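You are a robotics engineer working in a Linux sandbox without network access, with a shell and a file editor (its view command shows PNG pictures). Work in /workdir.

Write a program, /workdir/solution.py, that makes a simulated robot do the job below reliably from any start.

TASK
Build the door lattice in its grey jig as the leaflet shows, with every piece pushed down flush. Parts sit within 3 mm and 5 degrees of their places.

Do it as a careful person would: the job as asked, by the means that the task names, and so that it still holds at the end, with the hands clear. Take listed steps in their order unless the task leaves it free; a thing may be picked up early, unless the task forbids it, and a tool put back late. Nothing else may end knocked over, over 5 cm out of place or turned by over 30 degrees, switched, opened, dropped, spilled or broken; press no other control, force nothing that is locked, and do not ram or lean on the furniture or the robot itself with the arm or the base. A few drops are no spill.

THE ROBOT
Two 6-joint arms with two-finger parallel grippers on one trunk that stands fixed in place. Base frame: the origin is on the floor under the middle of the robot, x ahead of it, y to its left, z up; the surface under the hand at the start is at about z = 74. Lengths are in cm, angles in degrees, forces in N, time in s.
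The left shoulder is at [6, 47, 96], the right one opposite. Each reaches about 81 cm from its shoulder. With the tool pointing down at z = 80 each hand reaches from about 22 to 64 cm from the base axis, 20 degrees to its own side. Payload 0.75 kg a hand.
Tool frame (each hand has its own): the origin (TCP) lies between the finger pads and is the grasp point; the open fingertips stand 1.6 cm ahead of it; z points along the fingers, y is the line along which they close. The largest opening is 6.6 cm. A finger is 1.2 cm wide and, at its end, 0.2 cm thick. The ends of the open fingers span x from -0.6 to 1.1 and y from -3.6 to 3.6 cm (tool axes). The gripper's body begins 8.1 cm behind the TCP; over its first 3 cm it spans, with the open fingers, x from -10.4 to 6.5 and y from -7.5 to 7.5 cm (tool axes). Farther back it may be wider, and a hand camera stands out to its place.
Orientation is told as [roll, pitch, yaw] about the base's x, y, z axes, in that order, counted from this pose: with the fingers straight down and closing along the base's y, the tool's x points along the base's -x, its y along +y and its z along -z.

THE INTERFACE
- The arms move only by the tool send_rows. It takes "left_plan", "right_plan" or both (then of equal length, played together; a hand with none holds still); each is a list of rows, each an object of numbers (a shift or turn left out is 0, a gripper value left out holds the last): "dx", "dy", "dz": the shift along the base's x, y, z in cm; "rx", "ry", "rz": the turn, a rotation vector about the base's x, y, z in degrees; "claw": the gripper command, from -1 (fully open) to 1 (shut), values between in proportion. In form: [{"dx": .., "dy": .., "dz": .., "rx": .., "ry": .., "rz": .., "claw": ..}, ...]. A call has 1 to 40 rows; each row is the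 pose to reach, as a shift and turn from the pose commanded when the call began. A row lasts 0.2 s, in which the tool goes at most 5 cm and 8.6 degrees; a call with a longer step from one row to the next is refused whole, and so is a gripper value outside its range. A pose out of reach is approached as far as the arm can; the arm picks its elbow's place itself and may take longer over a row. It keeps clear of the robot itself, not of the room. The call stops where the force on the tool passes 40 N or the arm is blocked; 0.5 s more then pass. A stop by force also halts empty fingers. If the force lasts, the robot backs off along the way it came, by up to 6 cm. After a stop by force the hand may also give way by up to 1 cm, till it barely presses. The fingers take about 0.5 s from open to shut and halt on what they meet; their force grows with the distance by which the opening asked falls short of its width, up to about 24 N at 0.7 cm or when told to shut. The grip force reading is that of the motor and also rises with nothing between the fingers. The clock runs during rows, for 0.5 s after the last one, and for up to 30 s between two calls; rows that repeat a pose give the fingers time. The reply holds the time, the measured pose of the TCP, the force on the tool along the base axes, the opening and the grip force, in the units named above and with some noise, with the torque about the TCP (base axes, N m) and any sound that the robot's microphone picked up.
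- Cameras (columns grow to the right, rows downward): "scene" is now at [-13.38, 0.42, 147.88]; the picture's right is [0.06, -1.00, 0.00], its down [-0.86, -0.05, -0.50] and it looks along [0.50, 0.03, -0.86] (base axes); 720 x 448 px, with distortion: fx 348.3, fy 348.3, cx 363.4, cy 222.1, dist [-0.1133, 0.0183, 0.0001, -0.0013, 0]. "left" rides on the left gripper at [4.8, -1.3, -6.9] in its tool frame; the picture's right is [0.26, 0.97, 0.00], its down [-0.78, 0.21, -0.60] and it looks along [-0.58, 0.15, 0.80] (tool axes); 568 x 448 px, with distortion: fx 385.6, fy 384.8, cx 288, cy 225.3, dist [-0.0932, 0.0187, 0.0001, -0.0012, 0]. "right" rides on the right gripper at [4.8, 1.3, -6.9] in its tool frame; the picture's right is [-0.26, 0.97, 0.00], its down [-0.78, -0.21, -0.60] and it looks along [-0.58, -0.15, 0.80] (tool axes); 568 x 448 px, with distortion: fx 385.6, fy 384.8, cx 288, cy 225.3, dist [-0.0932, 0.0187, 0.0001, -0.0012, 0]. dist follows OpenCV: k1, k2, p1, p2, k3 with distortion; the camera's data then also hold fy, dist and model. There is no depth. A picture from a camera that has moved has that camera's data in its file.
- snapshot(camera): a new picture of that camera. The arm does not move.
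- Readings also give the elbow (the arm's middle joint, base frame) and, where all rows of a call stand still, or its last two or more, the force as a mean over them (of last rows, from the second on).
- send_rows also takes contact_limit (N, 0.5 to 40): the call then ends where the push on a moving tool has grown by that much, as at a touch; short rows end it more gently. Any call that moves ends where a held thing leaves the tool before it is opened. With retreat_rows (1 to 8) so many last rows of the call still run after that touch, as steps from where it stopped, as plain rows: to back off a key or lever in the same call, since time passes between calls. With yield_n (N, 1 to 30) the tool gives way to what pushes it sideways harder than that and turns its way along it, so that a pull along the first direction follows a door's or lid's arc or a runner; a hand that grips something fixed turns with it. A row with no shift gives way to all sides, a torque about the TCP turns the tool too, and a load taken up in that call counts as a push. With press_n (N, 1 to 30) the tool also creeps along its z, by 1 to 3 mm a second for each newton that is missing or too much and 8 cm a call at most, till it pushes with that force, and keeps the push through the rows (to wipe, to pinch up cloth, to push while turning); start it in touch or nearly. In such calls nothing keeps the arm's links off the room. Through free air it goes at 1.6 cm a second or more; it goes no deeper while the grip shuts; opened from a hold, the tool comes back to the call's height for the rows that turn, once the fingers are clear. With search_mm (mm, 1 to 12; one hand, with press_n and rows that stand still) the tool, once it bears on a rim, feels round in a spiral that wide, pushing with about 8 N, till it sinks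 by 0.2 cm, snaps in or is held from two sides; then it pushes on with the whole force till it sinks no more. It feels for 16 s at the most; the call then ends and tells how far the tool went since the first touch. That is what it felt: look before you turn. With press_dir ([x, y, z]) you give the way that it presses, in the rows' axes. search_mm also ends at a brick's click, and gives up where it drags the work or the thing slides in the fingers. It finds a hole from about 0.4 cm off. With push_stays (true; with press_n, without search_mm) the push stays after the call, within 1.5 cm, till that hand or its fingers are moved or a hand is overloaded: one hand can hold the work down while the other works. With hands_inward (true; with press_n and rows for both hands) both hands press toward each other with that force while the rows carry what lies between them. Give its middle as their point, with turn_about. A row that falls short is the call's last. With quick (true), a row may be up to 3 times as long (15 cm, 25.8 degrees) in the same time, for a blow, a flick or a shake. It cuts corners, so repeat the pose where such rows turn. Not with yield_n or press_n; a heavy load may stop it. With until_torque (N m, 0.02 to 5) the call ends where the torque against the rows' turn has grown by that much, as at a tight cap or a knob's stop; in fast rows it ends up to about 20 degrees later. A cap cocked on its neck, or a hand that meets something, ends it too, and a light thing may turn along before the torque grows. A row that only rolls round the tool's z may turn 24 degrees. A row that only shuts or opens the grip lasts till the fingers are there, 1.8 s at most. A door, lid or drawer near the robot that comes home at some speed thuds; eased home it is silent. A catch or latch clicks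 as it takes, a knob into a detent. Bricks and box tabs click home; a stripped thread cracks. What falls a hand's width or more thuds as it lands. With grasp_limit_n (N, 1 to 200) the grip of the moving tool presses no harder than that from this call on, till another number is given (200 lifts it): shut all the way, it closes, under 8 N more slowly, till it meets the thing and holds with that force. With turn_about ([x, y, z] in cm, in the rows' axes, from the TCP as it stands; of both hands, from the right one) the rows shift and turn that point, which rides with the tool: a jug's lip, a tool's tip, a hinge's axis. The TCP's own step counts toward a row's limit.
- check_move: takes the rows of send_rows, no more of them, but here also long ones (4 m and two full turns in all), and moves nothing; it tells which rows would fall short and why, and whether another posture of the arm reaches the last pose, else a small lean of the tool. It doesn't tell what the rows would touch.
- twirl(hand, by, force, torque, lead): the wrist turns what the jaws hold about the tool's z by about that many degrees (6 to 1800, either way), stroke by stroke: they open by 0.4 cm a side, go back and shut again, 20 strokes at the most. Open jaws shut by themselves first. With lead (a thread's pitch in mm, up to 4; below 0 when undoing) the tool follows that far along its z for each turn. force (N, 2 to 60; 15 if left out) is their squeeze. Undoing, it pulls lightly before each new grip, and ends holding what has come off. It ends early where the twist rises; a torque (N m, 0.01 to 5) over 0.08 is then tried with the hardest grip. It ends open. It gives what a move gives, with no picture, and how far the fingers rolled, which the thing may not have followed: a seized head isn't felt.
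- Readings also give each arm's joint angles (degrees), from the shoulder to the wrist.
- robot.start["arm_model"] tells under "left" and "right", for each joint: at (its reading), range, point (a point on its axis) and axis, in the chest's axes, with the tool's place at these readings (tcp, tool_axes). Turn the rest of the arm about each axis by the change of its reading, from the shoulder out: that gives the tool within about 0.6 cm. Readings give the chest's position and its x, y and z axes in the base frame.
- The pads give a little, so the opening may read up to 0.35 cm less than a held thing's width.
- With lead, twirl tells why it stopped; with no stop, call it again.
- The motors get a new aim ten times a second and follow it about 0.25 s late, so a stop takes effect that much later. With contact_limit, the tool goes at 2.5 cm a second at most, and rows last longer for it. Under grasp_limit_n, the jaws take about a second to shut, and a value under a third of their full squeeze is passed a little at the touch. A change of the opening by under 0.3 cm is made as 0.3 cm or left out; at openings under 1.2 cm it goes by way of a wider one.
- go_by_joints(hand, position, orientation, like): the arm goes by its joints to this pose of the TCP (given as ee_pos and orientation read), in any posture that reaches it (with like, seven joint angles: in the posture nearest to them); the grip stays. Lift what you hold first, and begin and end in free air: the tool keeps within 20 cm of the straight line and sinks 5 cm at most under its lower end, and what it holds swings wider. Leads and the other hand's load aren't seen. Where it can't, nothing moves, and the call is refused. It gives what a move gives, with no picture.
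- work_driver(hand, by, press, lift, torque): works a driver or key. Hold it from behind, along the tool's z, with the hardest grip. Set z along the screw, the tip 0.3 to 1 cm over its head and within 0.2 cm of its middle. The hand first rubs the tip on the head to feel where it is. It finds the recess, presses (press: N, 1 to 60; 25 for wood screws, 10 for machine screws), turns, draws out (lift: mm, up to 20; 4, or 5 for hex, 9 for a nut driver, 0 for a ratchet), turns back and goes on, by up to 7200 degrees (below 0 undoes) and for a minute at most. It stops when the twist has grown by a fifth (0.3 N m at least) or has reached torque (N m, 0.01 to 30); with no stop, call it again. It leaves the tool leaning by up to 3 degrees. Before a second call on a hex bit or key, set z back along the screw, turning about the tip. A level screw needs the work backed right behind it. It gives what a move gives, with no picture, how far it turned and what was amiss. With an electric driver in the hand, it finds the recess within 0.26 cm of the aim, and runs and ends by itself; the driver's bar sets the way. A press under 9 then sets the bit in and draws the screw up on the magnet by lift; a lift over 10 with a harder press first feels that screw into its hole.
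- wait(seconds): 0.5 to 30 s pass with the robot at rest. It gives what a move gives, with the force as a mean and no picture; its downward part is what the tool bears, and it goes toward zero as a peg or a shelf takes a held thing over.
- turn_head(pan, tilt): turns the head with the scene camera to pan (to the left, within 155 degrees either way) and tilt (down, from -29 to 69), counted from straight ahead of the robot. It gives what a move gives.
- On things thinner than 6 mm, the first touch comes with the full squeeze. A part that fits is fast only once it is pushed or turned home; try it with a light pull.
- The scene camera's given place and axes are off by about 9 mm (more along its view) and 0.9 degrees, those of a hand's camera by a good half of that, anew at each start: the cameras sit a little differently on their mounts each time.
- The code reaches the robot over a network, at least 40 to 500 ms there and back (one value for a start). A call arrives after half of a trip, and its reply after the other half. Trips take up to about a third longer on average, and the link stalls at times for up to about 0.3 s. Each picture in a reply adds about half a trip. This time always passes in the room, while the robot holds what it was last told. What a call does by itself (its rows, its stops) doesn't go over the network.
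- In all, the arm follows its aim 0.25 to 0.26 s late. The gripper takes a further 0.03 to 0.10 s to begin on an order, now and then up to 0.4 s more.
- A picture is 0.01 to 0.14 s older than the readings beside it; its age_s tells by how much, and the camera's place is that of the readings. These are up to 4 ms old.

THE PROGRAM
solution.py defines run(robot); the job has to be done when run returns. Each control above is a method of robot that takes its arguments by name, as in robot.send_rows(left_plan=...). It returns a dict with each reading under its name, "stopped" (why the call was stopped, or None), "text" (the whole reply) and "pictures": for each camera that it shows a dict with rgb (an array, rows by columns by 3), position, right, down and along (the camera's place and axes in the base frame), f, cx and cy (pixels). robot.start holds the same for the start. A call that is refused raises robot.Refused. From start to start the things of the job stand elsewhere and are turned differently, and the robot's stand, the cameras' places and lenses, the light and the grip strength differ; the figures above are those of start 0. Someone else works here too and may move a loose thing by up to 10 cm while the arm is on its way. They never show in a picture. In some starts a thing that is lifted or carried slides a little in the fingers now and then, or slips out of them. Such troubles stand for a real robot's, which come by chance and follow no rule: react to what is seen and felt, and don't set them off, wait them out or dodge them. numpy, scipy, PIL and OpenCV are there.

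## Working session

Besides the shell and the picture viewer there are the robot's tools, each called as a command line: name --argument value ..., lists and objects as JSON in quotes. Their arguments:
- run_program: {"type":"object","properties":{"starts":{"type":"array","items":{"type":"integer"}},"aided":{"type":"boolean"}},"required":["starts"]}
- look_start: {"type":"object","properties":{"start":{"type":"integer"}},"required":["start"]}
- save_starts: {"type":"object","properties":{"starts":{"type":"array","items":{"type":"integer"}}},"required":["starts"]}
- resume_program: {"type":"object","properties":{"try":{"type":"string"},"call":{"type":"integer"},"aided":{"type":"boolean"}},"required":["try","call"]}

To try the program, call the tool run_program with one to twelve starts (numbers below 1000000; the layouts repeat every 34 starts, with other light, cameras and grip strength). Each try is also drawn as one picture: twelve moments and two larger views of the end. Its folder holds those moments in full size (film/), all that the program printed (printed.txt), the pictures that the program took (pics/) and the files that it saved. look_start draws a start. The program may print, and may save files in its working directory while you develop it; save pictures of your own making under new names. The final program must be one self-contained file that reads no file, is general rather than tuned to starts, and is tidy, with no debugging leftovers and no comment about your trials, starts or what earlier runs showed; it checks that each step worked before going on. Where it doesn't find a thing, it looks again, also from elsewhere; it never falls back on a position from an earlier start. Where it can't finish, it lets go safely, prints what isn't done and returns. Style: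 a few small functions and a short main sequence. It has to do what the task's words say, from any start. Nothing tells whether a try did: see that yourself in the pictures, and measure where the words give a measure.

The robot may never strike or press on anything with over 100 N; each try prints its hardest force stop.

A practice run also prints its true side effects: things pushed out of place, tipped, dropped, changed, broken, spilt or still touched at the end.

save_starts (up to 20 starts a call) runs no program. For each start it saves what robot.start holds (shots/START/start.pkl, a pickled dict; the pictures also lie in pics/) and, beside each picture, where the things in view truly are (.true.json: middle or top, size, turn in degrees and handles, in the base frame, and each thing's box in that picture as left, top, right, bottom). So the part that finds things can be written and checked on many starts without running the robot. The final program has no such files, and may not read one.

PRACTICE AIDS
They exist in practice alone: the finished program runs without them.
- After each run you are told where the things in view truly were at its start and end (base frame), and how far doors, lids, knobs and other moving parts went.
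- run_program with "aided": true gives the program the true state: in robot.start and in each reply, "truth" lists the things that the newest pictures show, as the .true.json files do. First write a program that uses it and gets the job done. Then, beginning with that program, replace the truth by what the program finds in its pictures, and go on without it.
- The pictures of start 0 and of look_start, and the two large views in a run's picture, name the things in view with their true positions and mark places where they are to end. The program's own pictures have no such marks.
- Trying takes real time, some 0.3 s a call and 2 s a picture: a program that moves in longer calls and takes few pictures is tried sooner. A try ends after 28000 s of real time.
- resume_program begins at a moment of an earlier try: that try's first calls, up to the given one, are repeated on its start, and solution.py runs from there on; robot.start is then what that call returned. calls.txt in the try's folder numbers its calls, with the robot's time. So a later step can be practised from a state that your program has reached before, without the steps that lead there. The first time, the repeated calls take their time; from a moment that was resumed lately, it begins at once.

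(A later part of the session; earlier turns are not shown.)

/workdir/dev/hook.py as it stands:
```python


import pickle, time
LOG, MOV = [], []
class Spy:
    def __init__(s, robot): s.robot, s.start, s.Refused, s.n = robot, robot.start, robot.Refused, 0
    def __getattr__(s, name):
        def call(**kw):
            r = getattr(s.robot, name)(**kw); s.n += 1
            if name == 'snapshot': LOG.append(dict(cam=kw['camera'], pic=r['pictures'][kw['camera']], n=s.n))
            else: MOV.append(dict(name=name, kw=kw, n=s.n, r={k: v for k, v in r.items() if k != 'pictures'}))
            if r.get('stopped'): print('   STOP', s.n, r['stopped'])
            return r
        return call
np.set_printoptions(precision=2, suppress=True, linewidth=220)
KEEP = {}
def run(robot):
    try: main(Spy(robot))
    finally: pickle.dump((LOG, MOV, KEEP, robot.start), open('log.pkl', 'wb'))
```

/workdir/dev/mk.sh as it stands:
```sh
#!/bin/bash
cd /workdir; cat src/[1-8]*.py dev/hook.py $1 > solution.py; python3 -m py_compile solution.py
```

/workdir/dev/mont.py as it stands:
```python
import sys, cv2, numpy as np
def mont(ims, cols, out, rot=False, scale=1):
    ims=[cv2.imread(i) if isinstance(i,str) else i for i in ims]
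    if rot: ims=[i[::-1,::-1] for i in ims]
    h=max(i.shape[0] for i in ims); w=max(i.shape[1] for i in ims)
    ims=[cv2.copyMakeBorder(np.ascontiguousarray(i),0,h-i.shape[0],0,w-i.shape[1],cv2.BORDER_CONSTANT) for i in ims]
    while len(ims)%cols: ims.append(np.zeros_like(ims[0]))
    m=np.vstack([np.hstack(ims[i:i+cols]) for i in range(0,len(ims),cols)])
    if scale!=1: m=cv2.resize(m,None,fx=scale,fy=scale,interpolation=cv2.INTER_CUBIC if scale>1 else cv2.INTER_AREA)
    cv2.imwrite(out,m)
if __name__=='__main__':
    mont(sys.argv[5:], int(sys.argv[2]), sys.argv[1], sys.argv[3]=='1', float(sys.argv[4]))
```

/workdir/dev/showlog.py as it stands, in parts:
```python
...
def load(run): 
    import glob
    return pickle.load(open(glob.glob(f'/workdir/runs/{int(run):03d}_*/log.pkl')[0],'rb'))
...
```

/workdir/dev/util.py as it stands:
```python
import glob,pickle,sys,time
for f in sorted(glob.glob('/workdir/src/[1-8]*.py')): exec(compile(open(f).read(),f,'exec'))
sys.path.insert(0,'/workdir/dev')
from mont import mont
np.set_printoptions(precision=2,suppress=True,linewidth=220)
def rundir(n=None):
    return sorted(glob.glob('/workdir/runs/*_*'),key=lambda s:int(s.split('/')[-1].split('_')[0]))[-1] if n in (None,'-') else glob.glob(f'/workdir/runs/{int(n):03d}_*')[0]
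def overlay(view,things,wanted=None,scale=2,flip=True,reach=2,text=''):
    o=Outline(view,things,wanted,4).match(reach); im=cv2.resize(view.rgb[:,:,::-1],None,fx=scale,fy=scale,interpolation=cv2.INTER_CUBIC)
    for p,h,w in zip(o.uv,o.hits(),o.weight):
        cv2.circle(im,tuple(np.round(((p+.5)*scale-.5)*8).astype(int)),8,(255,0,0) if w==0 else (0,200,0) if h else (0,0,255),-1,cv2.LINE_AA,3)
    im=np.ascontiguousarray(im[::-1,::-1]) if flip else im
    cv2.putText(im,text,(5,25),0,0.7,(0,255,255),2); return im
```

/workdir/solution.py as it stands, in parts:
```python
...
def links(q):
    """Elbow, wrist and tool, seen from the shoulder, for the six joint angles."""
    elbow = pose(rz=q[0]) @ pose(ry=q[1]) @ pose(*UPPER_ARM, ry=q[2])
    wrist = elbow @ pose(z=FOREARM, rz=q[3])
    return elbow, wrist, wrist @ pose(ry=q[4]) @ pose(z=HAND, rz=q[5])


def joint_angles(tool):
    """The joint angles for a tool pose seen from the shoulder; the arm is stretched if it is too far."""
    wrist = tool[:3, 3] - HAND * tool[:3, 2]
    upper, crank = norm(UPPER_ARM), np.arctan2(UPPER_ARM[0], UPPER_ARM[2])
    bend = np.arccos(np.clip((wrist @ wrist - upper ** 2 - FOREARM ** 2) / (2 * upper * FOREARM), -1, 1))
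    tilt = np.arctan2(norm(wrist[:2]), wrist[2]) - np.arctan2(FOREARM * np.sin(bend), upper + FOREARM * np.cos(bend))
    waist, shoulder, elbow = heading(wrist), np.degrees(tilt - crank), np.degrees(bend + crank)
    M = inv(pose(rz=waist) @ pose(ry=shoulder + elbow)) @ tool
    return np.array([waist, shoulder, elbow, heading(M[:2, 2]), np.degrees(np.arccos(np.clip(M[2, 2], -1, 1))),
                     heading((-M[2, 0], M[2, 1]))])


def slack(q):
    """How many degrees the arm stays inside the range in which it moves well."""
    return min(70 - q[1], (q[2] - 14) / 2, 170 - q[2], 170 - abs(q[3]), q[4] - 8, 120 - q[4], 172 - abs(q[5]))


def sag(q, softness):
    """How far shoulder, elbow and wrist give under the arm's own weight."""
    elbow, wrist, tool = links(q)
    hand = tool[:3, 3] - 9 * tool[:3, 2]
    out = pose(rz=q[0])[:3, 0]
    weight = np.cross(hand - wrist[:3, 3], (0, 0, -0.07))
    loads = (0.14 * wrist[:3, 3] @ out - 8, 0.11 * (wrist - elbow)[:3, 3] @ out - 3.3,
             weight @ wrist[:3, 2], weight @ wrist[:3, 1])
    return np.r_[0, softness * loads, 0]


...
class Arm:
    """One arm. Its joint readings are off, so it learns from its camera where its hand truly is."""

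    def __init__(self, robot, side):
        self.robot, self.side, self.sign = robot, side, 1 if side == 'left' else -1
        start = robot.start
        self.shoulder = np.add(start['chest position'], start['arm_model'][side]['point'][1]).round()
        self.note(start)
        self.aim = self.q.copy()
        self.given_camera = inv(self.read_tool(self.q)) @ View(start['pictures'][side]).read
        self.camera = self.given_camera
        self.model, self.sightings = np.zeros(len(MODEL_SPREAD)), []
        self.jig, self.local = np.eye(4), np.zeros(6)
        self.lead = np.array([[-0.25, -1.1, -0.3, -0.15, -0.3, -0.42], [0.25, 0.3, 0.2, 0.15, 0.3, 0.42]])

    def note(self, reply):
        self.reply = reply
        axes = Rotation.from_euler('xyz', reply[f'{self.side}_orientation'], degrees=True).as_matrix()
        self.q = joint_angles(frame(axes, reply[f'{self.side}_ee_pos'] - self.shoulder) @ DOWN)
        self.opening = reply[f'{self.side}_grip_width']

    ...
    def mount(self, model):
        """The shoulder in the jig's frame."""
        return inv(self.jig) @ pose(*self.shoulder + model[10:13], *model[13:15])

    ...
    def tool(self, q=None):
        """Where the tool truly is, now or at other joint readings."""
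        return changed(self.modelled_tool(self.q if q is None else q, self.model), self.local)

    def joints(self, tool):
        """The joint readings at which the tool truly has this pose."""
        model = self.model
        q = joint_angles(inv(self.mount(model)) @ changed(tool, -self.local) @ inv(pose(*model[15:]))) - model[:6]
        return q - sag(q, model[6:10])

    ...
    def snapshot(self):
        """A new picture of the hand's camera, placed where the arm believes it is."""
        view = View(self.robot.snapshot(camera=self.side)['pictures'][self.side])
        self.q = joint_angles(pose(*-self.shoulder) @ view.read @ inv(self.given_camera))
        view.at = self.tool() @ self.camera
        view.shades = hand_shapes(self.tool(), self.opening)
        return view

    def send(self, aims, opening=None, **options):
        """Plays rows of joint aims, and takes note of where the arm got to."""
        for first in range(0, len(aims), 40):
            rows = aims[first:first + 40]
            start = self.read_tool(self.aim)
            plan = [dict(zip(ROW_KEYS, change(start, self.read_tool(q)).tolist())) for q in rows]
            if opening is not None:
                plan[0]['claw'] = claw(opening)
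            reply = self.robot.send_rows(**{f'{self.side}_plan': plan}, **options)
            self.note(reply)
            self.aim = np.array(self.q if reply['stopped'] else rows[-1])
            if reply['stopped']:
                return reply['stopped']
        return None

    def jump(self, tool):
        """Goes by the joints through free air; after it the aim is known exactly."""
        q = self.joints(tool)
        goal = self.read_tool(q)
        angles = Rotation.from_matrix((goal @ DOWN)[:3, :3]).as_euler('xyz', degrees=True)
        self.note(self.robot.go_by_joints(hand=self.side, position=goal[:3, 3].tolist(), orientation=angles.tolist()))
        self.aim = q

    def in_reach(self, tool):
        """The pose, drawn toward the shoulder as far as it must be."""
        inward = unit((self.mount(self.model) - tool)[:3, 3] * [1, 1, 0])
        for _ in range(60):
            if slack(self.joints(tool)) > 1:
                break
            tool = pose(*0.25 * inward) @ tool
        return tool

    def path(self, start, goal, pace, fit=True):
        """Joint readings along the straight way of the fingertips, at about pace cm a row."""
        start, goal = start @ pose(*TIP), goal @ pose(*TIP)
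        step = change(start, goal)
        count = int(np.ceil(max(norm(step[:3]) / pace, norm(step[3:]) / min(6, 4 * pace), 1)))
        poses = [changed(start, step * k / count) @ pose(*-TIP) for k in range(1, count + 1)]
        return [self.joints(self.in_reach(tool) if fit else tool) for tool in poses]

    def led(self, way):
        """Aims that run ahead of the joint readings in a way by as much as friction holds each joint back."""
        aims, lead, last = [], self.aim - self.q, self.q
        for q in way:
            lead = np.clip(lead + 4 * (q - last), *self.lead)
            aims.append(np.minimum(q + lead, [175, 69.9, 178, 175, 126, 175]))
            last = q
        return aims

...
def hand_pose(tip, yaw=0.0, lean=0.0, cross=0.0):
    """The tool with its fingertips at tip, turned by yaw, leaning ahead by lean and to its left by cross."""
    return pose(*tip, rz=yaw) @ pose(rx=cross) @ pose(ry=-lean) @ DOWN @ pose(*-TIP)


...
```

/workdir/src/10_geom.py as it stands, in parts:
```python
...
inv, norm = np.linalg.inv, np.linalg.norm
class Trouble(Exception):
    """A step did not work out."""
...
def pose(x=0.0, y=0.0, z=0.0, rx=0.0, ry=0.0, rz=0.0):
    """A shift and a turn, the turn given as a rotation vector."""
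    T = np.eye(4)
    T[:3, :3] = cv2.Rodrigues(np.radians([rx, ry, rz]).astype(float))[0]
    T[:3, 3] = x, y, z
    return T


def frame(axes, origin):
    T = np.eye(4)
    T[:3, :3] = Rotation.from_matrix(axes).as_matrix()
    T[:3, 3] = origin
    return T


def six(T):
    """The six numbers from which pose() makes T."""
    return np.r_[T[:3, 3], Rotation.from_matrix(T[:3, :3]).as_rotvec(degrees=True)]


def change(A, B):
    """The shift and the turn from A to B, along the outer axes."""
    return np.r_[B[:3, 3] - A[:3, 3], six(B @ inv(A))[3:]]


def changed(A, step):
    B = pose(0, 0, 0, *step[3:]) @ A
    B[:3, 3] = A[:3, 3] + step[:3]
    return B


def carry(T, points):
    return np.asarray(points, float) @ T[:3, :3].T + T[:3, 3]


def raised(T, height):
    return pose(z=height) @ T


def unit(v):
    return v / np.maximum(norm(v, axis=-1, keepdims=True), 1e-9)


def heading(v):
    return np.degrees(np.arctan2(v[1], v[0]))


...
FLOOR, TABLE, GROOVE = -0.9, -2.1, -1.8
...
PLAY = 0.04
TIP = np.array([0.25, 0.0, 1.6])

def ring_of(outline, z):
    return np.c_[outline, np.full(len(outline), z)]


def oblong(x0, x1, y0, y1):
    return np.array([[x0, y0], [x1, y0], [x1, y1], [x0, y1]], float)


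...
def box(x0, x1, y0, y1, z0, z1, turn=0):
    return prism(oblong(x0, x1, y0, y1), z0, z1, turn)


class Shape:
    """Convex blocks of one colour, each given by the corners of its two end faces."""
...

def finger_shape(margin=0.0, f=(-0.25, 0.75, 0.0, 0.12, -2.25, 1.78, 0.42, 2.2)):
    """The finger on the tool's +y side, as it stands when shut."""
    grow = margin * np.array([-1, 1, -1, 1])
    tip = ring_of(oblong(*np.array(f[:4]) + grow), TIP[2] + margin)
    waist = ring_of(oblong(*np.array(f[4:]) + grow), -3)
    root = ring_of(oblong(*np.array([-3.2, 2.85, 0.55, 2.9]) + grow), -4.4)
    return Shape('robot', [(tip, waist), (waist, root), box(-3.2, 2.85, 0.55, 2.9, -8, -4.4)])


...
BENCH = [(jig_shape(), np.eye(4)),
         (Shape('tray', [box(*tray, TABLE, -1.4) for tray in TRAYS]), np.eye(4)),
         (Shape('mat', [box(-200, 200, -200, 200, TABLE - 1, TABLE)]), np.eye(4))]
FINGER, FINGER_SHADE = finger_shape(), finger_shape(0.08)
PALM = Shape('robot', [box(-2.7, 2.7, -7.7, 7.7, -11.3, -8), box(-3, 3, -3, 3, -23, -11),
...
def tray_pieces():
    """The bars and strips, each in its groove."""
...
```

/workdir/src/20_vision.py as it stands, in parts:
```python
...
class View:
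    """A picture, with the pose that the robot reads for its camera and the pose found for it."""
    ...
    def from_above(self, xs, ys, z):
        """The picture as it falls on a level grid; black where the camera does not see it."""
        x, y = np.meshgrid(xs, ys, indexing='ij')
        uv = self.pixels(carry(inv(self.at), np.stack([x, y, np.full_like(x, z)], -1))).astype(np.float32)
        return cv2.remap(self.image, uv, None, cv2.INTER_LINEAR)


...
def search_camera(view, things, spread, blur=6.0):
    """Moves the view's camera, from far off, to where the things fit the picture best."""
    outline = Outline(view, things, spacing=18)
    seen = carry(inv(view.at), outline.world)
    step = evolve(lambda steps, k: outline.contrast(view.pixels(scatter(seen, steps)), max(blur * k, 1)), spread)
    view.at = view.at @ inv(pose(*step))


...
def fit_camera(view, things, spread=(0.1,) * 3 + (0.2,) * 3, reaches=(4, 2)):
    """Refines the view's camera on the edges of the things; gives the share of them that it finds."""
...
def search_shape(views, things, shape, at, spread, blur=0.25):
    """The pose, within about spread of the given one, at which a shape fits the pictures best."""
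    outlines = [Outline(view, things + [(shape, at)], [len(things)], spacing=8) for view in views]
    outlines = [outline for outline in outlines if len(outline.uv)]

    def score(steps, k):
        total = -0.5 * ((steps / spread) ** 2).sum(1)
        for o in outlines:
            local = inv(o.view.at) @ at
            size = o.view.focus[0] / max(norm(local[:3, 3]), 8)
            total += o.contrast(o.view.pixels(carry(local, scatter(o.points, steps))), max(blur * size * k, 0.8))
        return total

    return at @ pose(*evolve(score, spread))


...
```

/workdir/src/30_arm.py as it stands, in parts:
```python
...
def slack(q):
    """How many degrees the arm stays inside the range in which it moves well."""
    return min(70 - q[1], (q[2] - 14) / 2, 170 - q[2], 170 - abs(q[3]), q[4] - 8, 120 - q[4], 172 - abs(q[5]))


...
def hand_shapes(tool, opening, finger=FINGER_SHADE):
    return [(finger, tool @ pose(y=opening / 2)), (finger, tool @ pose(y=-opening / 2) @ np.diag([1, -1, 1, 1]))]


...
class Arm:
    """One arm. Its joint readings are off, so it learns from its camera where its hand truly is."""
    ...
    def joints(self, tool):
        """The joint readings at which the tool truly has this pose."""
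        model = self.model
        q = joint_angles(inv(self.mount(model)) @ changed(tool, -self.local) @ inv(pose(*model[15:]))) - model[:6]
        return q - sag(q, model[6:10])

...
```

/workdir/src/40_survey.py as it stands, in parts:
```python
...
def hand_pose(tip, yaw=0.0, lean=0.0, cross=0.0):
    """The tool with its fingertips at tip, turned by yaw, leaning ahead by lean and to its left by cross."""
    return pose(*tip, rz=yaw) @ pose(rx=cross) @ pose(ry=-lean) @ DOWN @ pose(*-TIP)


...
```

```bash
cd /workdir && python3 - <<'EOF'
import re
s=open('src/10_geom.py').read()
a=s.index("def finger_shape"); b=s.index("TRAYS =")
s=s[:a]+'''def finger_blocks(margin=0.0):
    """The finger on the tool's +y side, as it stands when shut: its point, its middle and its root."""
    grow = margin * np.array([-1, 1, -1, 1])
    tip, neck, waist, root = (ring_of(oblong(*np.array(sides) + grow), z) for *sides, z in (
        (-0.14, 0.825, -0.01, 0.14, 1.53 + margin), (-1.3, 1.43, 0.32, 1.65, -1.5),
        (-2.0, 2.3, 0.4, 2.4, -2.6), (-3.2, 2.95, 0.45, 2.9, -4.0)))
    tip[1:3, 2] += 0.087
    return [(tip, neck), (neck, waist), (waist, root), box(-3.2, 2.95, 0.45, 2.9, -8, -4.0)]


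'''+s[b:]
s=s.replace("FINGER, FINGER_SHADE = finger_shape(), finger_shape(0.08)","FINGER_POINT, FINGER_SHADE = Shape('robot', finger_blocks()[:1]), Shape('robot', finger_blocks(0.06))")
s=s.replace("TIP = np.array([0.25, 0.0, 1.6])","TIP = np.array([0.34, 0.0, 1.57])")
open('src/10_geom.py','w').write(s)
EOF
cat > dev/p1.py <<'EOF'
exec(open('/workdir/dev/util.py').read())
class R: pass
LOG,MOV,KEEP,start=pickle.load(open('runs/009_start0/log.pkl','rb'))
r=R(); r.start=start
for j in start['arm_model']['left']['range']: print(j)
arms=[Arm(r,s) for s in ('left','right')]
Z=-0.1
tg=[('bar',True,pose(x,0,Z,rz=90)) for x in (10.2,3.3,-3.3,-10.2)]+[('bar',False,pose(0,y,Z)) for y in (10.2,3.3,-3.3,-10.2)]
tg+=[('strip',True,pose(x,y,Z,rz=heading((x,y)))) for x in (6.6,-6.6) for y in (6.6,-6.6)]+[('strip',False,pose(x,y,Z,rz=90+heading((x,y)))) for x in (6.6,-6.6) for y in (6.6,-6.6)]
tg+=[('ring',True,pose(x,y,Z,rz=45)) for x,y in ((6.6,0),(0,6.6),(0,-6.6),(-6.6,0))]
for jig in ((56.5,-3),(58,-5),(58,-1)):
  print('JIG',jig)
  for kind,up,T in tg:
    line=f'{kind} {up} {T[:2,3]}'
    for a in arms:
        a.jig=pose(*jig,76.1)
        if kind=='bar': spots=[(s,y) for s in (0,-6.7,6.7,-8.5,8.5) for y in (0,180)]+([(s,y) for s in (-6.6,0,6.6,-11.3,11.3) for y in (90,-90)] if up else [])
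        elif kind=='strip': spots=[(s,y) for s in (-1.2,1.2,-3,3) for y in (0,180)]+([(s,y) for s in (-2.2,2.2) for y in (90,-90)] if up else [])
        else: spots=[(s,y) for s in (0,-1.5,1.5) for y in (0,90,180,270)]
        for typ in (0,1):
            best=None
            for s,y in spots:
                if (abs(y)==90 and kind!='ring')!=typ: continue
                for lean in range(0,46,5):
                    for tilt in (0,3,-3,6,-6,9,-9,12,-12,16,-16,20,-20,25,-25):
                        c=abs(tilt)*10+lean+abs(s)*2
                        if best and c>=best[0]: continue
                        G=(T@pose(s,0,0,rx=tilt)@hand_pose((0,0,0),y,lean)) if kind!='ring' else T@pose(rz=y)@hand_pose((s,0,0),0,lean)
                        if slack(a.joints(G))>2: best=(c,s,y,lean,tilt)
            line+=f' | {a.side[0]}{"XA"[typ]} {best[1:] if best else "-"}'
    print(line)
EOF
python3 dev/p1.py
```

```text
[-175.0, 175.0]
[-104.0, 70.0]
[0.0, 0.0]
[2.0, 178.0]
[-175.0, 175.0]
[-105.0, 126.0]
[-175.0, 175.0]
JIG (56.5, -3)
bar True [10.2  0. ] | lX - | lA - | rX (-8.5, 0, 25, -25) | rA (-11.3, -90, 35, 0)
bar True [3.3 0. ] | lX (8.5, 180, 35, -9) | lA (11.3, -90, 25, 0) | rX (-8.5, 0, 35, 0) | rA (-11.3, -90, 15, 0)
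bar True [-3.3  0. ] | lX (8.5, 180, 15, 0) | lA (11.3, -90, 10, 0) | rX (-8.5, 0, 0, 0) | rA (-6.6, -90, 5, 0)
bar True [-10.2   0. ] | lX (6.7, 0, 0, 0) | lA (6.6, 90, 0, 0) | rX (0, 180, 0, 0) | rA (0, 90, 0, 0)
bar False [ 0.  10.2] | lX (-6.7, 0, 0, 0) | lA - | rX (-8.5, 0, 35, 12) | rA -
bar False [0.  3.3] | lX (-8.5, 0, 15, 0) | lA - | rX (-8.5, 0, 20, 0) | rA -
bar False [ 0.  -3.3] | lX (-8.5, 0, 35, -9) | lA - | rX (-6.7, 180, 0, 0) | rA -
bar False [  0.  -10.2] | lX - | lA - | rX (0, 0, 5, 0) | rA -
strip True [6.6 6.6] | lX - | lA (-2.2, -90, 40, 0) | rX - | rA -
strip True [ 6.6 -6.6] | lX - | lA - | rX (-1.2, 0, 0, 25) | rA (-2.2, 90, 25, 0)
strip True [-6.6  6.6] | lX (3, 180, 0, 0) | lA (2.2, 90, 0, 0) | rX (-1.2, 180, 0, -20) | rA (-2.2, -90, 25, 0)
strip True [-6.6 -6.6] | lX - | lA (-2.2, 90, 40, 0) | rX (-1.2, 180, 0, 0) | rA (2.2, 90, 0, 0)
strip False [6.6 6.6] | lX (3, 180, 30, 0) | lA - | rX - | rA -
strip False [ 6.6 -6.6] | lX - | lA - | rX (-3, 0, 20, 0) | rA -
strip False [-6.6  6.6] | lX (-1.2, 0, 0, 6) | lA - | rX (3, 180, 15, 0) | rA -
strip False [-6.6 -6.6] | lX (-3, 0, 30, 0) | lA - | rX (-1.2, 0, 0, 0) | rA -
ring True [6.6 0. ] | lX - | lA - | rX (-1.5, 0, 35, 0) | rA -
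ring True [0.  6.6] | lX (0, 270, 20, 0) | lA - | rX (-1.5, 0, 35, 0) | rA -
ring True [ 0.  -6.6] | lX - | lA - | rX (0, 0, 10, 0) | rA -
ring True [-6.6  0. ] | lX (0, 270, 20, 0) | lA - | rX (-1.5, 0, 5, 0) | rA -
JIG (58, -5)
bar True [10.2  0. ] | lX - | lA - | rX - | rA (-11.3, -90, 35, 0)
bar True [3.3 0. ] | lX (8.5, 180, 35, -20) | lA (11.3, -90, 40, 0) | rX (-8.5, 0, 30, -3) | rA (-11.3, -90, 15, 0)
bar True [-3.3  0. ] | lX (8.5, 180, 30, 0) | lA (11.3, -90, 15, 0) | rX (-8.5, 0, 0, 0) | rA (-6.6, -90, 5, 0)
bar True [-10.2   0. ] | lX (8.5, 180, 5, 0) | lA (11.3, 90, 0, 0) | rX (0, 0, 0, 0) | rA (0, 90, 0, 0)
bar False [ 0.  10.2] | lX (-8.5, 0, 5, 0) | lA - | rX (-8.5, 0, 45, 6) | rA -
bar False [0.  3.3] | lX (-8.5, 0, 30, 0) | lA - | rX (-8.5, 0, 15, 0) | rA -
bar False [ 0.  -3.3] | lX (-8.5, 0, 35, -20) | lA - | rX (-6.7, 180, 0, 0) | rA -
bar False [  0.  -10.2] | lX - | lA - | rX (0, 0, 5, 0) | rA -
strip True [6.6 6.6] | lX - | lA (-2.2, -90, 45, -6) | rX (-3, 0, 45, 0) | rA -
strip True [ 6.6 -6.6] | lX - | lA - | rX (-1.2, 180, 0, 25) | rA (-2.2, 90, 25, 0)
strip True [-6.6  6.6] | lX (3, 180, 5, 0) | lA - | rX (-1.2, 0, 0, -20) | rA (-2.2, -90, 20, 0)
strip True [-6.6 -6.6] | lX - | lA (-2.2, 90, 45, 6) | rX (-1.2, 180, 0, 0) | rA (-2.2, -90, 0, 0)
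strip False [6.6 6.6] | lX (3, 180, 40, 0) | lA - | rX - | rA -
strip False [ 6.6 -6.6] | lX - | lA - | rX (-3, 0, 20, 0) | rA -
strip False [-6.6  6.6] | lX (-1.2, 0, 0, 16) | lA - | rX (3, 180, 15, 0) | rA -
strip False [-6.6 -6.6] | lX (-3, 0, 40, 0) | lA - | rX (-1.2, 0, 0, 0) | rA -
ring True [6.6 0. ] | lX - | lA - | rX (-1.5, 0, 35, 0) | rA -
ring True [0.  6.6] | lX (-1.5, 270, 25, 0) | lA - | rX (-1.5, 0, 30, 0) | rA -
ring True [ 0.  -6.6] | lX - | lA - | rX (0, 0, 10, 0) | rA -
ring True [-6.6  0. ] | lX (-1.5, 270, 25, 0) | lA - | rX (-1.5, 0, 5, 0) | rA -
JIG (58, -1)
bar True [10.2  0. ] | lX - | lA - | rX - | rA (-11.3, -90, 45, -6)
bar True [3.3 0. ] | lX (8.5, 180, 30, -12) | lA (11.3, -90, 25, 0) | rX (-8.5, 0, 45, -6) | rA (-11.3, -90, 20, 0)
bar True [-3.3  0. ] | lX (8.5, 180, 15, 0) | lA (11.3, -90, 10, 0) | rX (-8.5, 0, 10, 0) | rA (-11.3, 90, 0, 0)
bar True [-10.2   0. ] | lX (6.7, 0, 0, 0) | lA (6.6, 90, 0, 0) | rX (0, 0, 10, 0) | rA (-6.6, 90, 0, 0)
bar False [ 0.  10.2] | lX (-6.7, 0, 0, 0) | lA - | rX (-8.5, 0, 30, 25) | rA -
bar False [0.  3.3] | lX (-8.5, 0, 15, 0) | lA - | rX (-8.5, 0, 35, 0) | rA -
bar False [ 0.  -3.3] | lX (-8.5, 0, 40, -3) | lA - | rX (-8.5, 0, 10, 0) | rA -
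bar False [  0.  -10.2] | lX - | lA - | rX (-6.7, 0, 0, 0) | rA -
strip True [6.6 6.6] | lX - | lA (-2.2, -90, 40, 0) | rX - | rA -
strip True [ 6.6 -6.6] | lX - | lA - | rX - | rA (-2.2, 90, 35, 0)
strip True [-6.6  6.6] | lX (3, 180, 0, 0) | lA (2.2, 90, 0, 0) | rX - | rA (-2.2, -90, 30, 0)
strip True [-6.6 -6.6] | lX - | lA (-2.2, 90, 35, 0) | rX (1.2, 180, 0, 0) | rA (2.2, 90, 0, 0)
strip False [6.6 6.6] | lX (3, 180, 30, 0) | lA - | rX - | rA -
strip False [ 6.6 -6.6] | lX - | lA - | rX (-3, 0, 25, 0) | rA -
strip False [-6.6  6.6] | lX (-1.2, 0, 0, 6) | lA - | rX (3, 180, 20, 0) | rA -
strip False [-6.6 -6.6] | lX (-3, 0, 25, 0) | lA - | rX (-1.2, 0, 0, 3) | rA -
ring True [6.6 0. ] | lX - | lA - | rX (-1.5, 0, 45, 0) | rA -
ring True [0.  6.6] | lX (0, 270, 20, 0) | lA - | rX (-1.5, 0, 45, 0) | rA -
ring True [ 0.  -6.6] | lX - | lA - | rX (-1.5, 0, 15, 0) | rA -
ring True [-6.6  0. ] | lX (-1.5, 270, 15, 0) | lA - | rX (0, 0, 15, 0) | rA -
```

```bash
cd /workdir && cat > dev/a7.py <<'EOF'
exec(open('/workdir/dev/util.py').read())
class R: pass
out=pickle.load(open('tmp/a5.pkl','rb'))
BACK=(Shape('jig',[box(-200,200,-200,200,20,21)]),np.eye(4))
REST=Shape('robot',finger_blocks()[1:])
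ims=[]
for d in ('runs/009_start0','runs/009_start1'):
    LOG,MOV,KEEP,start=pickle.load(open(d+'/log.pkl','rb'))
    r=R(); r.start=start
    for side in ('left','right'):
        a=Arm(r,side); m=out[d,side][1]
        print(side,'jig',out[d,side][2][:3,3]-m[10:13], 'kin',m[15:])
        for i,o,q in KEEP[side][:4]:
            t=time.time()
            v=View(LOG[i]['pic']); v.at=a.given_camera; th=hand_shapes(np.eye(4),o,FINGER_POINT)+[BACK]; v.shades=hand_shapes(np.eye(4),o,REST)
            search_camera(v,th,[.6,.6,.6,.5,.5,.5],25)
            search_camera(v,th,[.2,.2,.2,.5,.5,.5],6)
            s=fit_camera(v,th,[.5]*3+[.5]*3,(6,3,2,2))
            print(' ',o,round(s,2),six(v.at@inv(a.given_camera)),round(time.time()-t,2))
        ims.append(overlay(v,hand_shapes(np.eye(4),o,Shape('robot',finger_blocks()))+[BACK],[0,1],scale=1)); 
mont(ims,4,'tmp/a7.png')
EOF
python3 dev/a7.py
```

```text
left jig [55.97 -3.22 76.17] kin [-0.35 -0.09  0.77 -0.43 -0.4  -0.02]
  6.6 0.25 [-0.33 -0.09  0.8  -0.52  0.87 -0.12] 0.14
  5.0 0.22 [-0.33 -0.08  0.77  0.1   0.25  0.12] 0.13
  3.3 0.22 [-0.33 -0.09  0.79 -0.87 -0.45 -0.39] 0.14
  2.01 0.2 [-0.28 -0.09  0.7   0.32 -1.19 -0.01] 0.14
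right jig [56.47 -2.72 75.85] kin [ 0.53 -0.02 -0.92  0.23 -0.04 -0.05]
  6.6 0.22 [ 0.58  0.03 -1.01  0.4  -0.87  0.45] 0.14
  5.0 0.21 [ 0.57 -0.01 -1.03 -0.34 -0.2   0.11] 0.14
  3.3 0.21 [ 0.61 -0.04 -1.04 -0.67 -1.06 -0.52] 0.14
  2.01 0.21 [ 0.57 -0.   -1.1  -0.27  0.53  0.13] 0.13
left jig [56.1  -2.85 76.13] kin [-0.73  0.62  1.2  -0.33 -0.2   0.1 ]
  6.59 0.27 [-0.74  0.65  1.25  0.24  0.6  -0.42] 0.13
  4.99 0.22 [-0.75  0.63  1.24 -0.95 -0.93 -1.04] 0.13
  3.31 0.22 [-0.73  0.64  1.2   0.4  -0.91 -0.46] 0.13
  1.99 0.21 [-0.76  0.64  1.29  0.22 -0.53 -0.62] 0.13
right jig [56.29 -2.75 76.08] kin [ 0.01  0.63 -0.08  0.05 -0.25  0.05]
  6.59 0.25 [ 0.02  0.62 -0.18 -1.44 -0.12 -0.58] 0.13
  4.99 0.23 [-0.01  0.68 -0.11  0.02 -0.06  0.24] 0.13
  3.31 0.2 [ 0.03  0.7  -0.14  0.51 -1.35  0.57] 0.13
  1.99 0.16 [-0.09  0.61  0.2   1.12 -2.2  -0.23] 0.13
```

```bash
cd /workdir && sed -i 's/; v.shades=hand_shapes(np.eye(4),o,REST)//; s/\[.6,.6,.6,.5,.5,.5\],25/[.6,.6,.6,.01,.01,.01],25/; s/\[.2,.2,.2,.5,.5,.5\],6/[.2,.2,.2,.01,.01,.01],6/; s/\[.5\]\*3+\[.5\]\*3/[.5]*3+[.3]*3/' dev/a7.py && python3 dev/a7.py
```

```text
left jig [55.97 -3.22 76.17] kin [-0.35 -0.09  0.77 -0.43 -0.4  -0.02]
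  6.6 0.24 [-0.32 -0.08  0.78 -0.02 -0.04  0.12] 0.13
  5.0 0.23 [-0.33 -0.08  0.78 -0.03 -0.01  0.07] 0.12
  3.3 0.24 [-0.32 -0.08  0.78 -0.04 -0.02  0.04] 0.12
  2.01 0.12 [-0.2  -0.13  0.46  0.3   0.07 -0.19] 0.13
right jig [56.47 -2.72 75.85] kin [ 0.53 -0.02 -0.92  0.23 -0.04 -0.05]
  6.6 0.23 [ 0.55 -0.   -1.02 -0.06  0.    0.18] 0.13
  5.0 0.22 [ 0.56 -0.   -1.03 -0.07  0.02  0.15] 0.13
  3.3 0.21 [ 0.56 -0.   -1.03 -0.05  0.01  0.15] 0.13
  2.01 0.22 [ 0.6   0.01 -1.1  -0.08  0.    0.16] 0.13
left jig [56.1  -2.85 76.13] kin [-0.73  0.62  1.2  -0.33 -0.2   0.1 ]
  6.59 0.16 [-0.84  0.76  1.54 -0.02 -0.01 -0.01] 0.12
  4.99 0.22 [-0.74  0.64  1.25  0.17  0.   -0.43] 0.12
  3.31 0.23 [-0.73  0.64  1.22  0.19  0.   -0.41] 0.12
  1.99 0.22 [-0.76  0.64  1.29  0.17  0.   -0.34] 0.12
right jig [56.29 -2.75 76.08] kin [ 0.01  0.63 -0.08  0.05 -0.25  0.05]
  6.59 0.25 [-0.01  0.68 -0.12 -0.02  0.01  0.1 ] 0.12
  4.99 0.23 [-0.01  0.68 -0.12 -0.08  0.03  0.15] 0.12
  3.31 0.12 [ 0.29  0.72 -0.83  0.15  0.04 -0.33] 0.12
  1.99 0.15 [-0.04  0.66 -0.04  0.01 -0.04  0.08] 0.12
```

View /workdir/tmp/a7.png

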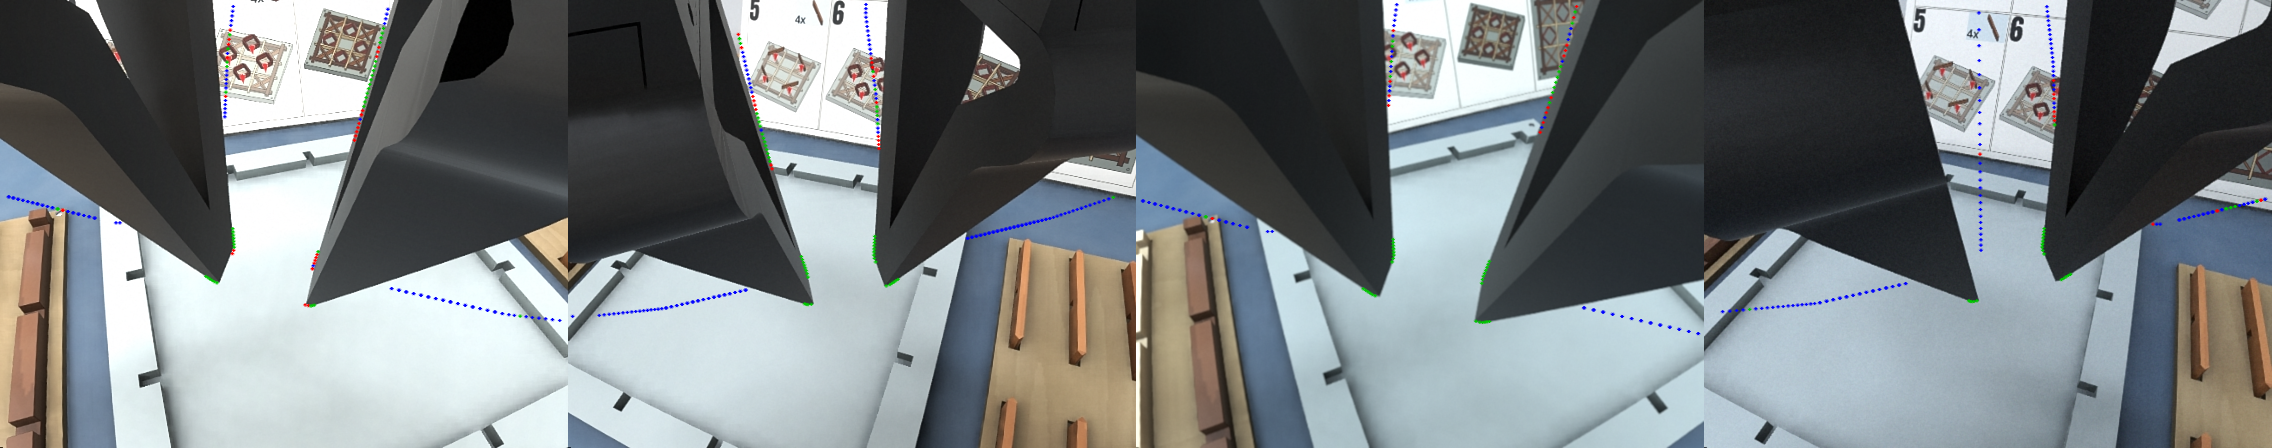

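```bash
cd /workdir && python3 - <<'EOF'
s=open('src/10_geom.py').read()
s=s.replace("(-0.14, 0.825, -0.01, 0.14, 1.53 + margin)","(-0.14, 0.84, -0.01, 0.165, 1.53 + margin)").replace("    tip[1:3, 2] += 0.087\n","    tip[1:3] += 0.029 * (tip - neck)[1:3]\n")
s=s.replace("(-2.0, 2.3, 0.4, 2.4, -2.6), (-3.2, 2.95, 0.45, 2.9, -4.0)","(-2.0, 2.3, 0.42, 2.4, -2.6), (-3.0, 2.85, 0.55, 2.8, -4.0)").replace("box(-3.2, 2.95, 0.45, 2.9, -8, -4.0)","box(-3.0, 2.85, 0.55, 2.8, -8, -4.0)")
open('src/10_geom.py','w').write(s)
EOF
python3 dev/a7.py
```

```text
left jig [55.97 -3.22 76.17] kin [-0.35 -0.09  0.77 -0.43 -0.4  -0.02]
  6.6 0.66 [-0.34 -0.09  0.81 -0.69 -0.68 -0.1 ] 0.17
  5.0 0.6 [-0.34 -0.09  0.81 -0.75 -0.82 -0.14] 0.17
  3.3 0.61 [-0.33 -0.09  0.8  -0.88 -0.96 -0.21] 0.17
  2.01 0.62 [-0.3  -0.1   0.73 -0.81 -1.06 -0.12] 0.17
right jig [56.47 -2.72 75.85] kin [ 0.53 -0.02 -0.92  0.23 -0.04 -0.05]
  6.6 0.64 [ 0.55  0.02 -0.99  0.36 -0.43  0.35] 0.18
  5.0 0.61 [ 0.56  0.02 -0.99  0.42 -0.48  0.37] 0.17
  3.3 0.41 [-0.36 -0.1   1.35  0.32 -0.05  1.38] 0.18
  2.01 0.32 [-0.41 -0.09  1.45 -1.05  0.27  0.91] 0.18
left jig [56.1  -2.85 76.13] kin [-0.73  0.62  1.2  -0.33 -0.2   0.1 ]
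  6.59 0.7 [-0.75  0.63  1.26 -0.43 -0.34 -0.67] 0.16
  4.99 0.67 [-0.76  0.63  1.27 -0.54 -0.49 -0.72] 0.19
  3.31 0.62 [-0.74  0.63  1.22 -0.62 -0.66 -0.75] 0.17
  1.99 0.62 [-0.77  0.64  1.29 -0.61 -0.78 -0.78] 0.19
right jig [56.29 -2.75 76.08] kin [ 0.01  0.63 -0.08  0.05 -0.25  0.05]
  6.59 0.62 [-0.02  0.69 -0.08  0.34 -0.63  0.23] 0.16
  4.99 0.62 [-0.02  0.69 -0.08  0.45 -0.67  0.27] 0.19
  3.31 0.63 [ 0.01  0.7  -0.12  0.52 -0.76  0.34] 0.17
  1.99 0.66 [-0.03  0.66 -0.    0.35 -0.92 -0.11] 0.2
```

```bash
cd /workdir && cat > src/30_arm.py <<'EOF'


# ------------------------------------------------------------------------------------ the arms

DOWN = np.diag([-1.0, 1.0, -1.0, 1.0])
UPPER_ARM, FOREARM, HAND = (5.955, 0, 30), 30.0, 19.98
FULL_OPENING = 6.6
ROW_KEYS = ('dx', 'dy', 'dz', 'rx', 'ry', 'rz')
MODEL_SPREAD = np.r_[[2.5] * 6, 0.03, 0.15, [0.5] * 2, [2.0] * 3, 0.15, 0.15, [0.08] * 3, [0.4] * 3]
FRICTION = np.array([0.28, 0.8, 0.55, 0.17, 0.3, 0.42])
LOWEST_AIM, HIGHEST_AIM = [-174, -100, 13, -174, 4, -174], [174, 69.9, 176, 174, 125, 174]


def hand_pose(tip, yaw=0.0, lean=0.0, cross=0.0):
    """The tool with its fingertips at tip, turned by yaw, leaning ahead by lean and to its left by cross."""
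    return pose(*tip, rz=yaw) @ pose(rx=cross) @ pose(ry=-lean) @ DOWN @ pose(*-TIP)


def links(q):
    """Elbow, wrist and tool, seen from the shoulder, for the six joint angles."""
    elbow = pose(rz=q[0]) @ pose(ry=q[1]) @ pose(*UPPER_ARM, ry=q[2])
    wrist = elbow @ pose(z=FOREARM, rz=q[3])
    return elbow, wrist, wrist @ pose(ry=q[4]) @ pose(z=HAND, rz=q[5])


def joint_angles(tool):
    """The joint angles for a tool pose seen from the shoulder; the arm is stretched if it is too far."""
    wrist = tool[:3, 3] - HAND * tool[:3, 2]
    upper, crank = norm(UPPER_ARM), np.arctan2(UPPER_ARM[0], UPPER_ARM[2])
    bend = np.arccos(np.clip((wrist @ wrist - upper ** 2 - FOREARM ** 2) / (2 * upper * FOREARM), -1, 1))
    tilt = np.arctan2(norm(wrist[:2]), wrist[2]) - np.arctan2(FOREARM * np.sin(bend), upper + FOREARM * np.cos(bend))
    waist, shoulder, elbow = heading(wrist), np.degrees(tilt - crank), np.degrees(bend + crank)
    M = inv(pose(rz=waist) @ pose(ry=shoulder + elbow)) @ tool
    return np.array([waist, shoulder, elbow, heading(M[:2, 2]), np.degrees(np.arccos(np.clip(M[2, 2], -1, 1))),
                     heading((-M[2, 0], M[2, 1]))])


def slack(q):
    """How many degrees the arm stays inside the range in which it moves well."""
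    return min(70 - q[1], (q[2] - 18) / 2, 165 - q[2], 120 - abs(q[3]), (q[4] - 12) / 2, 120 - q[4], 168 - abs(q[5]))


def sag(q, softness):
    """How far shoulder, elbow and wrist give under the arm's own weight."""
    elbow, wrist, tool = links(q)
    hand = tool[:3, 3] - 9 * tool[:3, 2]
    out = pose(rz=q[0])[:3, 0]
    weight = np.cross(hand - wrist[:3, 3], (0, 0, -0.07))
    loads = (0.14 * wrist[:3, 3] @ out - 8, 0.11 * (wrist - elbow)[:3, 3] @ out - 3.3,
             weight @ wrist[:3, 2], weight @ wrist[:3, 1])
    return np.r_[0, softness * loads, 0]


def fingers(tool, opening, finger=FINGER_SHADE):
    return [(finger, tool @ pose(y=opening / 2)), (finger, tool @ pose(y=-opening / 2) @ np.diag([1, -1, 1, 1]))]


class Arm:
    """One arm. Its joint readings are off, so it learns from its camera where its hand truly is."""

    def __init__(self, robot, side):
        self.robot, self.side, self.sign = robot, side, 1 if side == 'left' else -1
        start = robot.start
        self.shoulder = np.add(start['chest position'], start['arm_model'][side]['point'][1]).round()
        self.note(start)
        self.aim = self.q.copy()
        self.given_camera = inv(self.read_tool(self.q)) @ View(start['pictures'][side]).read
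        self.camera = self.given_camera
        self.jig, self.model, self.sightings = np.eye(4), np.zeros(len(MODEL_SPREAD)), []
        self.droop, self.friction = np.array([0, 1.2, 0.8, 0, 0, 0]), FRICTION.copy()

    def note(self, reply):
        axes = Rotation.from_euler('xyz', reply[f'{self.side}_orientation'], degrees=True).as_matrix()
        self.q = joint_angles(frame(axes, reply[f'{self.side}_ee_pos'] - self.shoulder) @ DOWN)
        self.opening = reply[f'{self.side}_grip_width']

    def read_tool(self, q):
        return pose(*self.shoulder) @ links(q)[2]

    def mount(self, model):
        """The shoulder in the jig's frame."""
        return inv(self.jig) @ pose(*self.shoulder + model[10:13], *model[13:15])

    def tool(self, q=None, model=None):
        """Where the tool truly is, now or at other joint readings."""
        q, model = self.q if q is None else q, self.model if model is None else model
        return self.mount(model) @ links(q + model[:6] + sag(q, model[6:10]))[2] @ pose(*model[15:])

    def joints(self, tool):
        """The joint readings at which the tool truly has this pose."""
        q = joint_angles(inv(self.mount(self.model)) @ tool @ inv(pose(*self.model[15:]))) - self.model[:6]
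        return q - sag(q, self.model[6:10])

    def tip(self):
        return carry(self.tool(), TIP)

    def learn(self, view):
        """Fits the arm's errors to all that its camera has seen, this view included."""
        def residuals(model):
            return np.concatenate([change(self.tool(q, model), tool) / ([0.03] * 3 + [0.08] * 3)
                                   for q, tool in self.sightings] + [model / MODEL_SPREAD])

        self.sightings.append((self.q, view.at @ inv(self.camera)))
        self.model = least_squares(residuals, self.model, loss='soft_l1', f_scale=2, x_scale=MODEL_SPREAD, max_nfev=12).x

    def snapshot(self):
        """A new picture of the hand's camera, placed where the arm believes it is."""
        view = View(self.robot.snapshot(camera=self.side)['pictures'][self.side])
        self.q = joint_angles(pose(*-self.shoulder) @ view.read @ inv(self.given_camera))
        view.at = self.tool() @ self.camera
        view.shades = fingers(self.tool(), self.opening)
        return view

    def send(self, aims, opening=None, **options):
        """Plays rows of joint aims and notes where the arm got to; gives the reason if it was stopped."""
        for first in range(0, len(aims), 40):
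            rows = np.clip(aims[first:first + 40], LOWEST_AIM, HIGHEST_AIM)
            start = self.read_tool(self.aim)
            plan = [dict(zip(ROW_KEYS, change(start, self.read_tool(q)).tolist())) for q in rows]
            if opening is not None:
                plan[0]['claw'] = float(np.clip(1 - 2 * opening / FULL_OPENING, -1, 1))
            reply = self.robot.send_rows(**{f'{self.side}_plan': plan}, **options)
            self.note(reply)
            self.aim = self.q - self.droop if reply['stopped'] else rows[-1]
            if reply['stopped']:
                return reply['stopped']
        return None

    def jump(self, tool):
        """Goes by the joints through free air; after it the aim is known exactly."""
        q = self.joints(tool)
        goal = self.read_tool(q)
        angles = Rotation.from_matrix((goal @ DOWN)[:3, :3]).as_euler('xyz', degrees=True)
        self.note(self.robot.go_by_joints(hand=self.side, position=goal[:3, 3].tolist(), orientation=angles.tolist()))
        self.aim = q

    def in_reach(self, tool):
        """The pose, drawn toward the shoulder as far as it must be."""
        inward = unit((self.mount(self.model) - tool)[:3, 3] * [1, 1, 0])
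        for _ in range(80):
            q = self.joints(tool)
            if q[1] < 70.2 and q[2] > 16:
                break
            tool = pose(*0.2 * inward) @ tool
        return tool

    def path(self, start, goal, pace):
        """Joint readings along the straight way of the fingertips, at about pace cm a row."""
        start, goal = start @ pose(*TIP), goal @ pose(*TIP)
        step = change(start, goal)
        count = int(np.ceil(max(norm(step[:3]) / pace, norm(step[3:]) / min(6, 4 * pace), 1)))
        return [self.joints(self.in_reach(changed(start, step * k / count) @ pose(*-TIP))) for k in range(1, count + 1)]

    def led(self, way):
        """Aims that run ahead of the joint readings in a way by as much as friction holds each joint back."""
        aims, lead, last = [], self.aim - self.q + self.droop, self.q
        for q in way:
            lead = np.clip(lead + 6 * (q - last), -self.friction, self.friction)
            aims.append(q + lead - self.droop)
            last = q
        return aims

    def move(self, *tools, pace=2.0, opening=None):
        """Moves through these poses, to within some millimetres."""
        way, start = [], self.tool()
        for tool in tools:
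            way += self.path(start, tool, pace)
            start = tool
        return self.send(self.led(way), opening)

    def grip(self, opening, rows=3, **options):
        return self.send([self.aim] * rows, opening, **options)

    def nudge(self, goal):
        """A small step of the joints in free air. What they fall short teaches how they droop and stick."""
        step = goal - self.q
        way = np.sign(step) * (np.abs(step) > 0.02)
        aim = np.where(way, goal + way * self.friction - self.droop, self.aim)
        self.send([self.aim + (aim - self.aim) * k / 3 for k in (1, 2, 3)])
        short = (goal - self.q) * np.abs(way)
        self.droop -= 0.6 * short
        self.friction = np.clip(self.friction + 0.3 * short * way, 0.4 * FRICTION, 2 * FRICTION)

    def joints_for(self, tool, points):
        """Joint readings that bring points, which ride with the tool, where this pose has them.

        The waist moves by jerks, so the wrist makes up for it when it is nearly right.
        """
        q = self.joints(tool)
        if abs(q[0] - self.q[0]) > 0.12:
            return q

        def misses(x):
            step = carry(self.tool(np.r_[self.q[0], x]), points) - carry(tool, points)
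            return np.r_[(step * [1, 1, 0.2]).ravel(), step[:, 2].mean(), 0.01 * (x - q[1:])]

        return np.r_[self.q[0], least_squares(misses, q[1:], max_nfev=4).x]

    def lower(self, goal, points, step=0.15, within=0.03):
        """Comes down on a pose from above in small steps, each one set right by the readings."""
        height = (self.tool() - goal)[2, 3]
        for _ in range(int(max(height, 0) / step) + 5):
            height = max(height - step, 0)
            self.nudge(self.joints_for(raised(goal, height), points))
            miss = carry(self.tool(), points) - carry(goal, points)
            print('     ', round(height, 2), miss.ravel(), self.q - self.aim)  # DEBUG
            if height == 0 and np.abs(miss[:, :2]).max() < within and abs(miss[:, 2].mean()) < 3 * within:
                break
EOF
cat > src/40_survey.py <<'EOF'


# ------------------------------------------------------------------------------------ finding the bench

def find_jig(view, things):
    """The jig's pose in the base frame, from a picture of the scene camera; None if it does not show."""
    grid, table = 0.25, 74.0
    xs, ys = np.arange(15, 105, grid), np.arange(-70, 75, grid)
    top = view.from_above(xs, ys, table + 1.5)
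    brightness = top.sum(2) + 1
    wood = np.clip(12 * (top[..., 0] - top[..., 2]) / brightness, -1, 1) * (brightness > 150)
    offsets = np.stack(np.meshgrid(np.arange(-24, 24, grid), np.arange(-36, 50, grid), [0], indexing='ij'), -1)[:, :, 0]
    best = []
    for yaw in np.arange(-15, 15.1, 1.5):
        x, y, _ = np.moveaxis(carry(pose(rz=-yaw), offsets), -1, 0)
        pattern = sum(weight * ((x > x0 - m) & (x < x1 + m) & (y > y0 - m) & (y < y1 + m))
                      for x0, x1, y0, y1 in TRAYS for weight, m in ((2, 0), (-1, 2.5)))
        _, score, _, (column, row) = cv2.minMaxLoc(cv2.matchTemplate(wood, pattern.astype(np.float32), cv2.TM_CCORR))
        best.append((score, xs[row] + 24, ys[column] + 36, yaw))
    _, x, y, yaw = max(best)
    view.at = inv(pose(x, y, table - TABLE, rz=yaw)) @ view.read
    search_camera(view, things, [1, 1, 1.5, 0.3, 0.3, 1], blur=3)
    if fit_camera(view, things, (2,) * 6, (3, 2, 2)) < 0.5:
        return None
    jig = six(view.read @ inv(view.at))
    sight = jig[:3] - view.read[:3, 3]
    return pose(*view.read[:3, 3] + sight * (table - TABLE - view.read[2, 3]) / sight[2], rz=jig[5])


def find_fingers(arm):
    """Finds where the hand's camera sits, from the fingertips in its picture."""
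    backdrop = (Shape('jig', [box(-200, 200, -200, 200, 20, 21)]), np.eye(4))
    for opening in (6.6, 5.5, 4.5):
        arm.grip(opening)
        view = arm.snapshot()
        view.at, view.shades = arm.given_camera, []
        things = fingers(np.eye(4), arm.opening, FINGER_POINT) + [backdrop]
        for spread, blur in ((0.7, 25), (0.25, 6)):
            search_camera(view, things, [spread] * 3 + [0.01] * 3, blur)
        if fit_camera(view, things, [0.5] * 3 + [0.03] * 3, (6, 3, 2, 2)) > 0.48:
            arm.camera = view.at
            return arm.grip(FULL_OPENING)
    raise Trouble(f'the {arm.side} camera does not show its fingers')


SURVEY = [((-8, 8, 14), -35, 10, 0), ((-8, 4, 9), -10, 15, -10), ((2, 6, 7), -40, 38, 0), ((-2, 10, 7), -90, 25, 15),
          ((-6, 2, 6), 0, 35, 0), ((-9, 8, 6), -70, 0, 0), ((-14, 14, 8), -20, 0, 0), ((-12, 24, 9), -50, 15, 0)]


def calibrate(arm, things):
    """Looks at the jig from a round of poses, and learns from that where the hand truly is."""
    for (x, y, z), yaw, lean, cross in SURVEY:
        arm.move(hand_pose((x, y * arm.sign, z), yaw * arm.sign, lean, cross * arm.sign))
        if arm.camera is arm.given_camera:
            find_fingers(arm)
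        view = arm.snapshot()
        first = view.at  # DEBUG
        doubt = 0.5 ** len(arm.sightings)
        if doubt > 0.1:
            search_camera(view, things, np.array([1.6] * 3 + [3.0] * 3) * doubt, max(12 * doubt, 4))
        share = fit_camera(view, things, (1,) * 3 + (2,) * 3, (5, 3, 2))
        print(' survey', round(share, 2), six(inv(first) @ view.at))  # DEBUG
        if share > 0.55:
            arm.learn(view)
    if len(arm.sightings) < 5:
        raise Trouble(f'the {arm.side} camera does not show the jig')
EOF
cat > dev/e2.py <<'EOF'
def main(robot):
    arms = [Arm(robot, s) for s in ('left', 'right')]
    things = BENCH + [(p.shape, p.at) for p in tray_pieces()]
    for a in arms:
        a.jump(hand_pose((36, 38 * a.sign, 96), -20 * a.sign))
    robot.turn_head(pan=0, tilt=48)
    jig = find_jig(View(robot.snapshot(camera='scene')['pictures']['scene']), things); print(six(jig))
    for a in arms:
        a.jig = jig; s = a.sign
        calibrate(a, things)
        print('JIG', jig[:3, 3] - a.model[10:13], a.model)
        for tip, yaw, lean in [((-10, 7 * s, 4), -90 * s, 5), ((0, 8 * s, 4), -60 * s, 35), ((-7, 22 * s, 4), 0, 20)]:
            goal = hand_pose(tip, yaw, lean); a.move(raised(goal, 3), raised(goal, 1.2)); print(a.joints(goal))
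            pts = carry(inv(goal) @ pose(*tip, rz=yaw), [[-5, 0, -.8], [18, 0, -.8]])
            a.lower(goal, pts); print(a.droop, a.friction)
        a.move(hand_pose((-20, 38 * s, 18), -20 * s))
EOF
dev/mk.sh dev/e2.py
```

```text
(no output)
```

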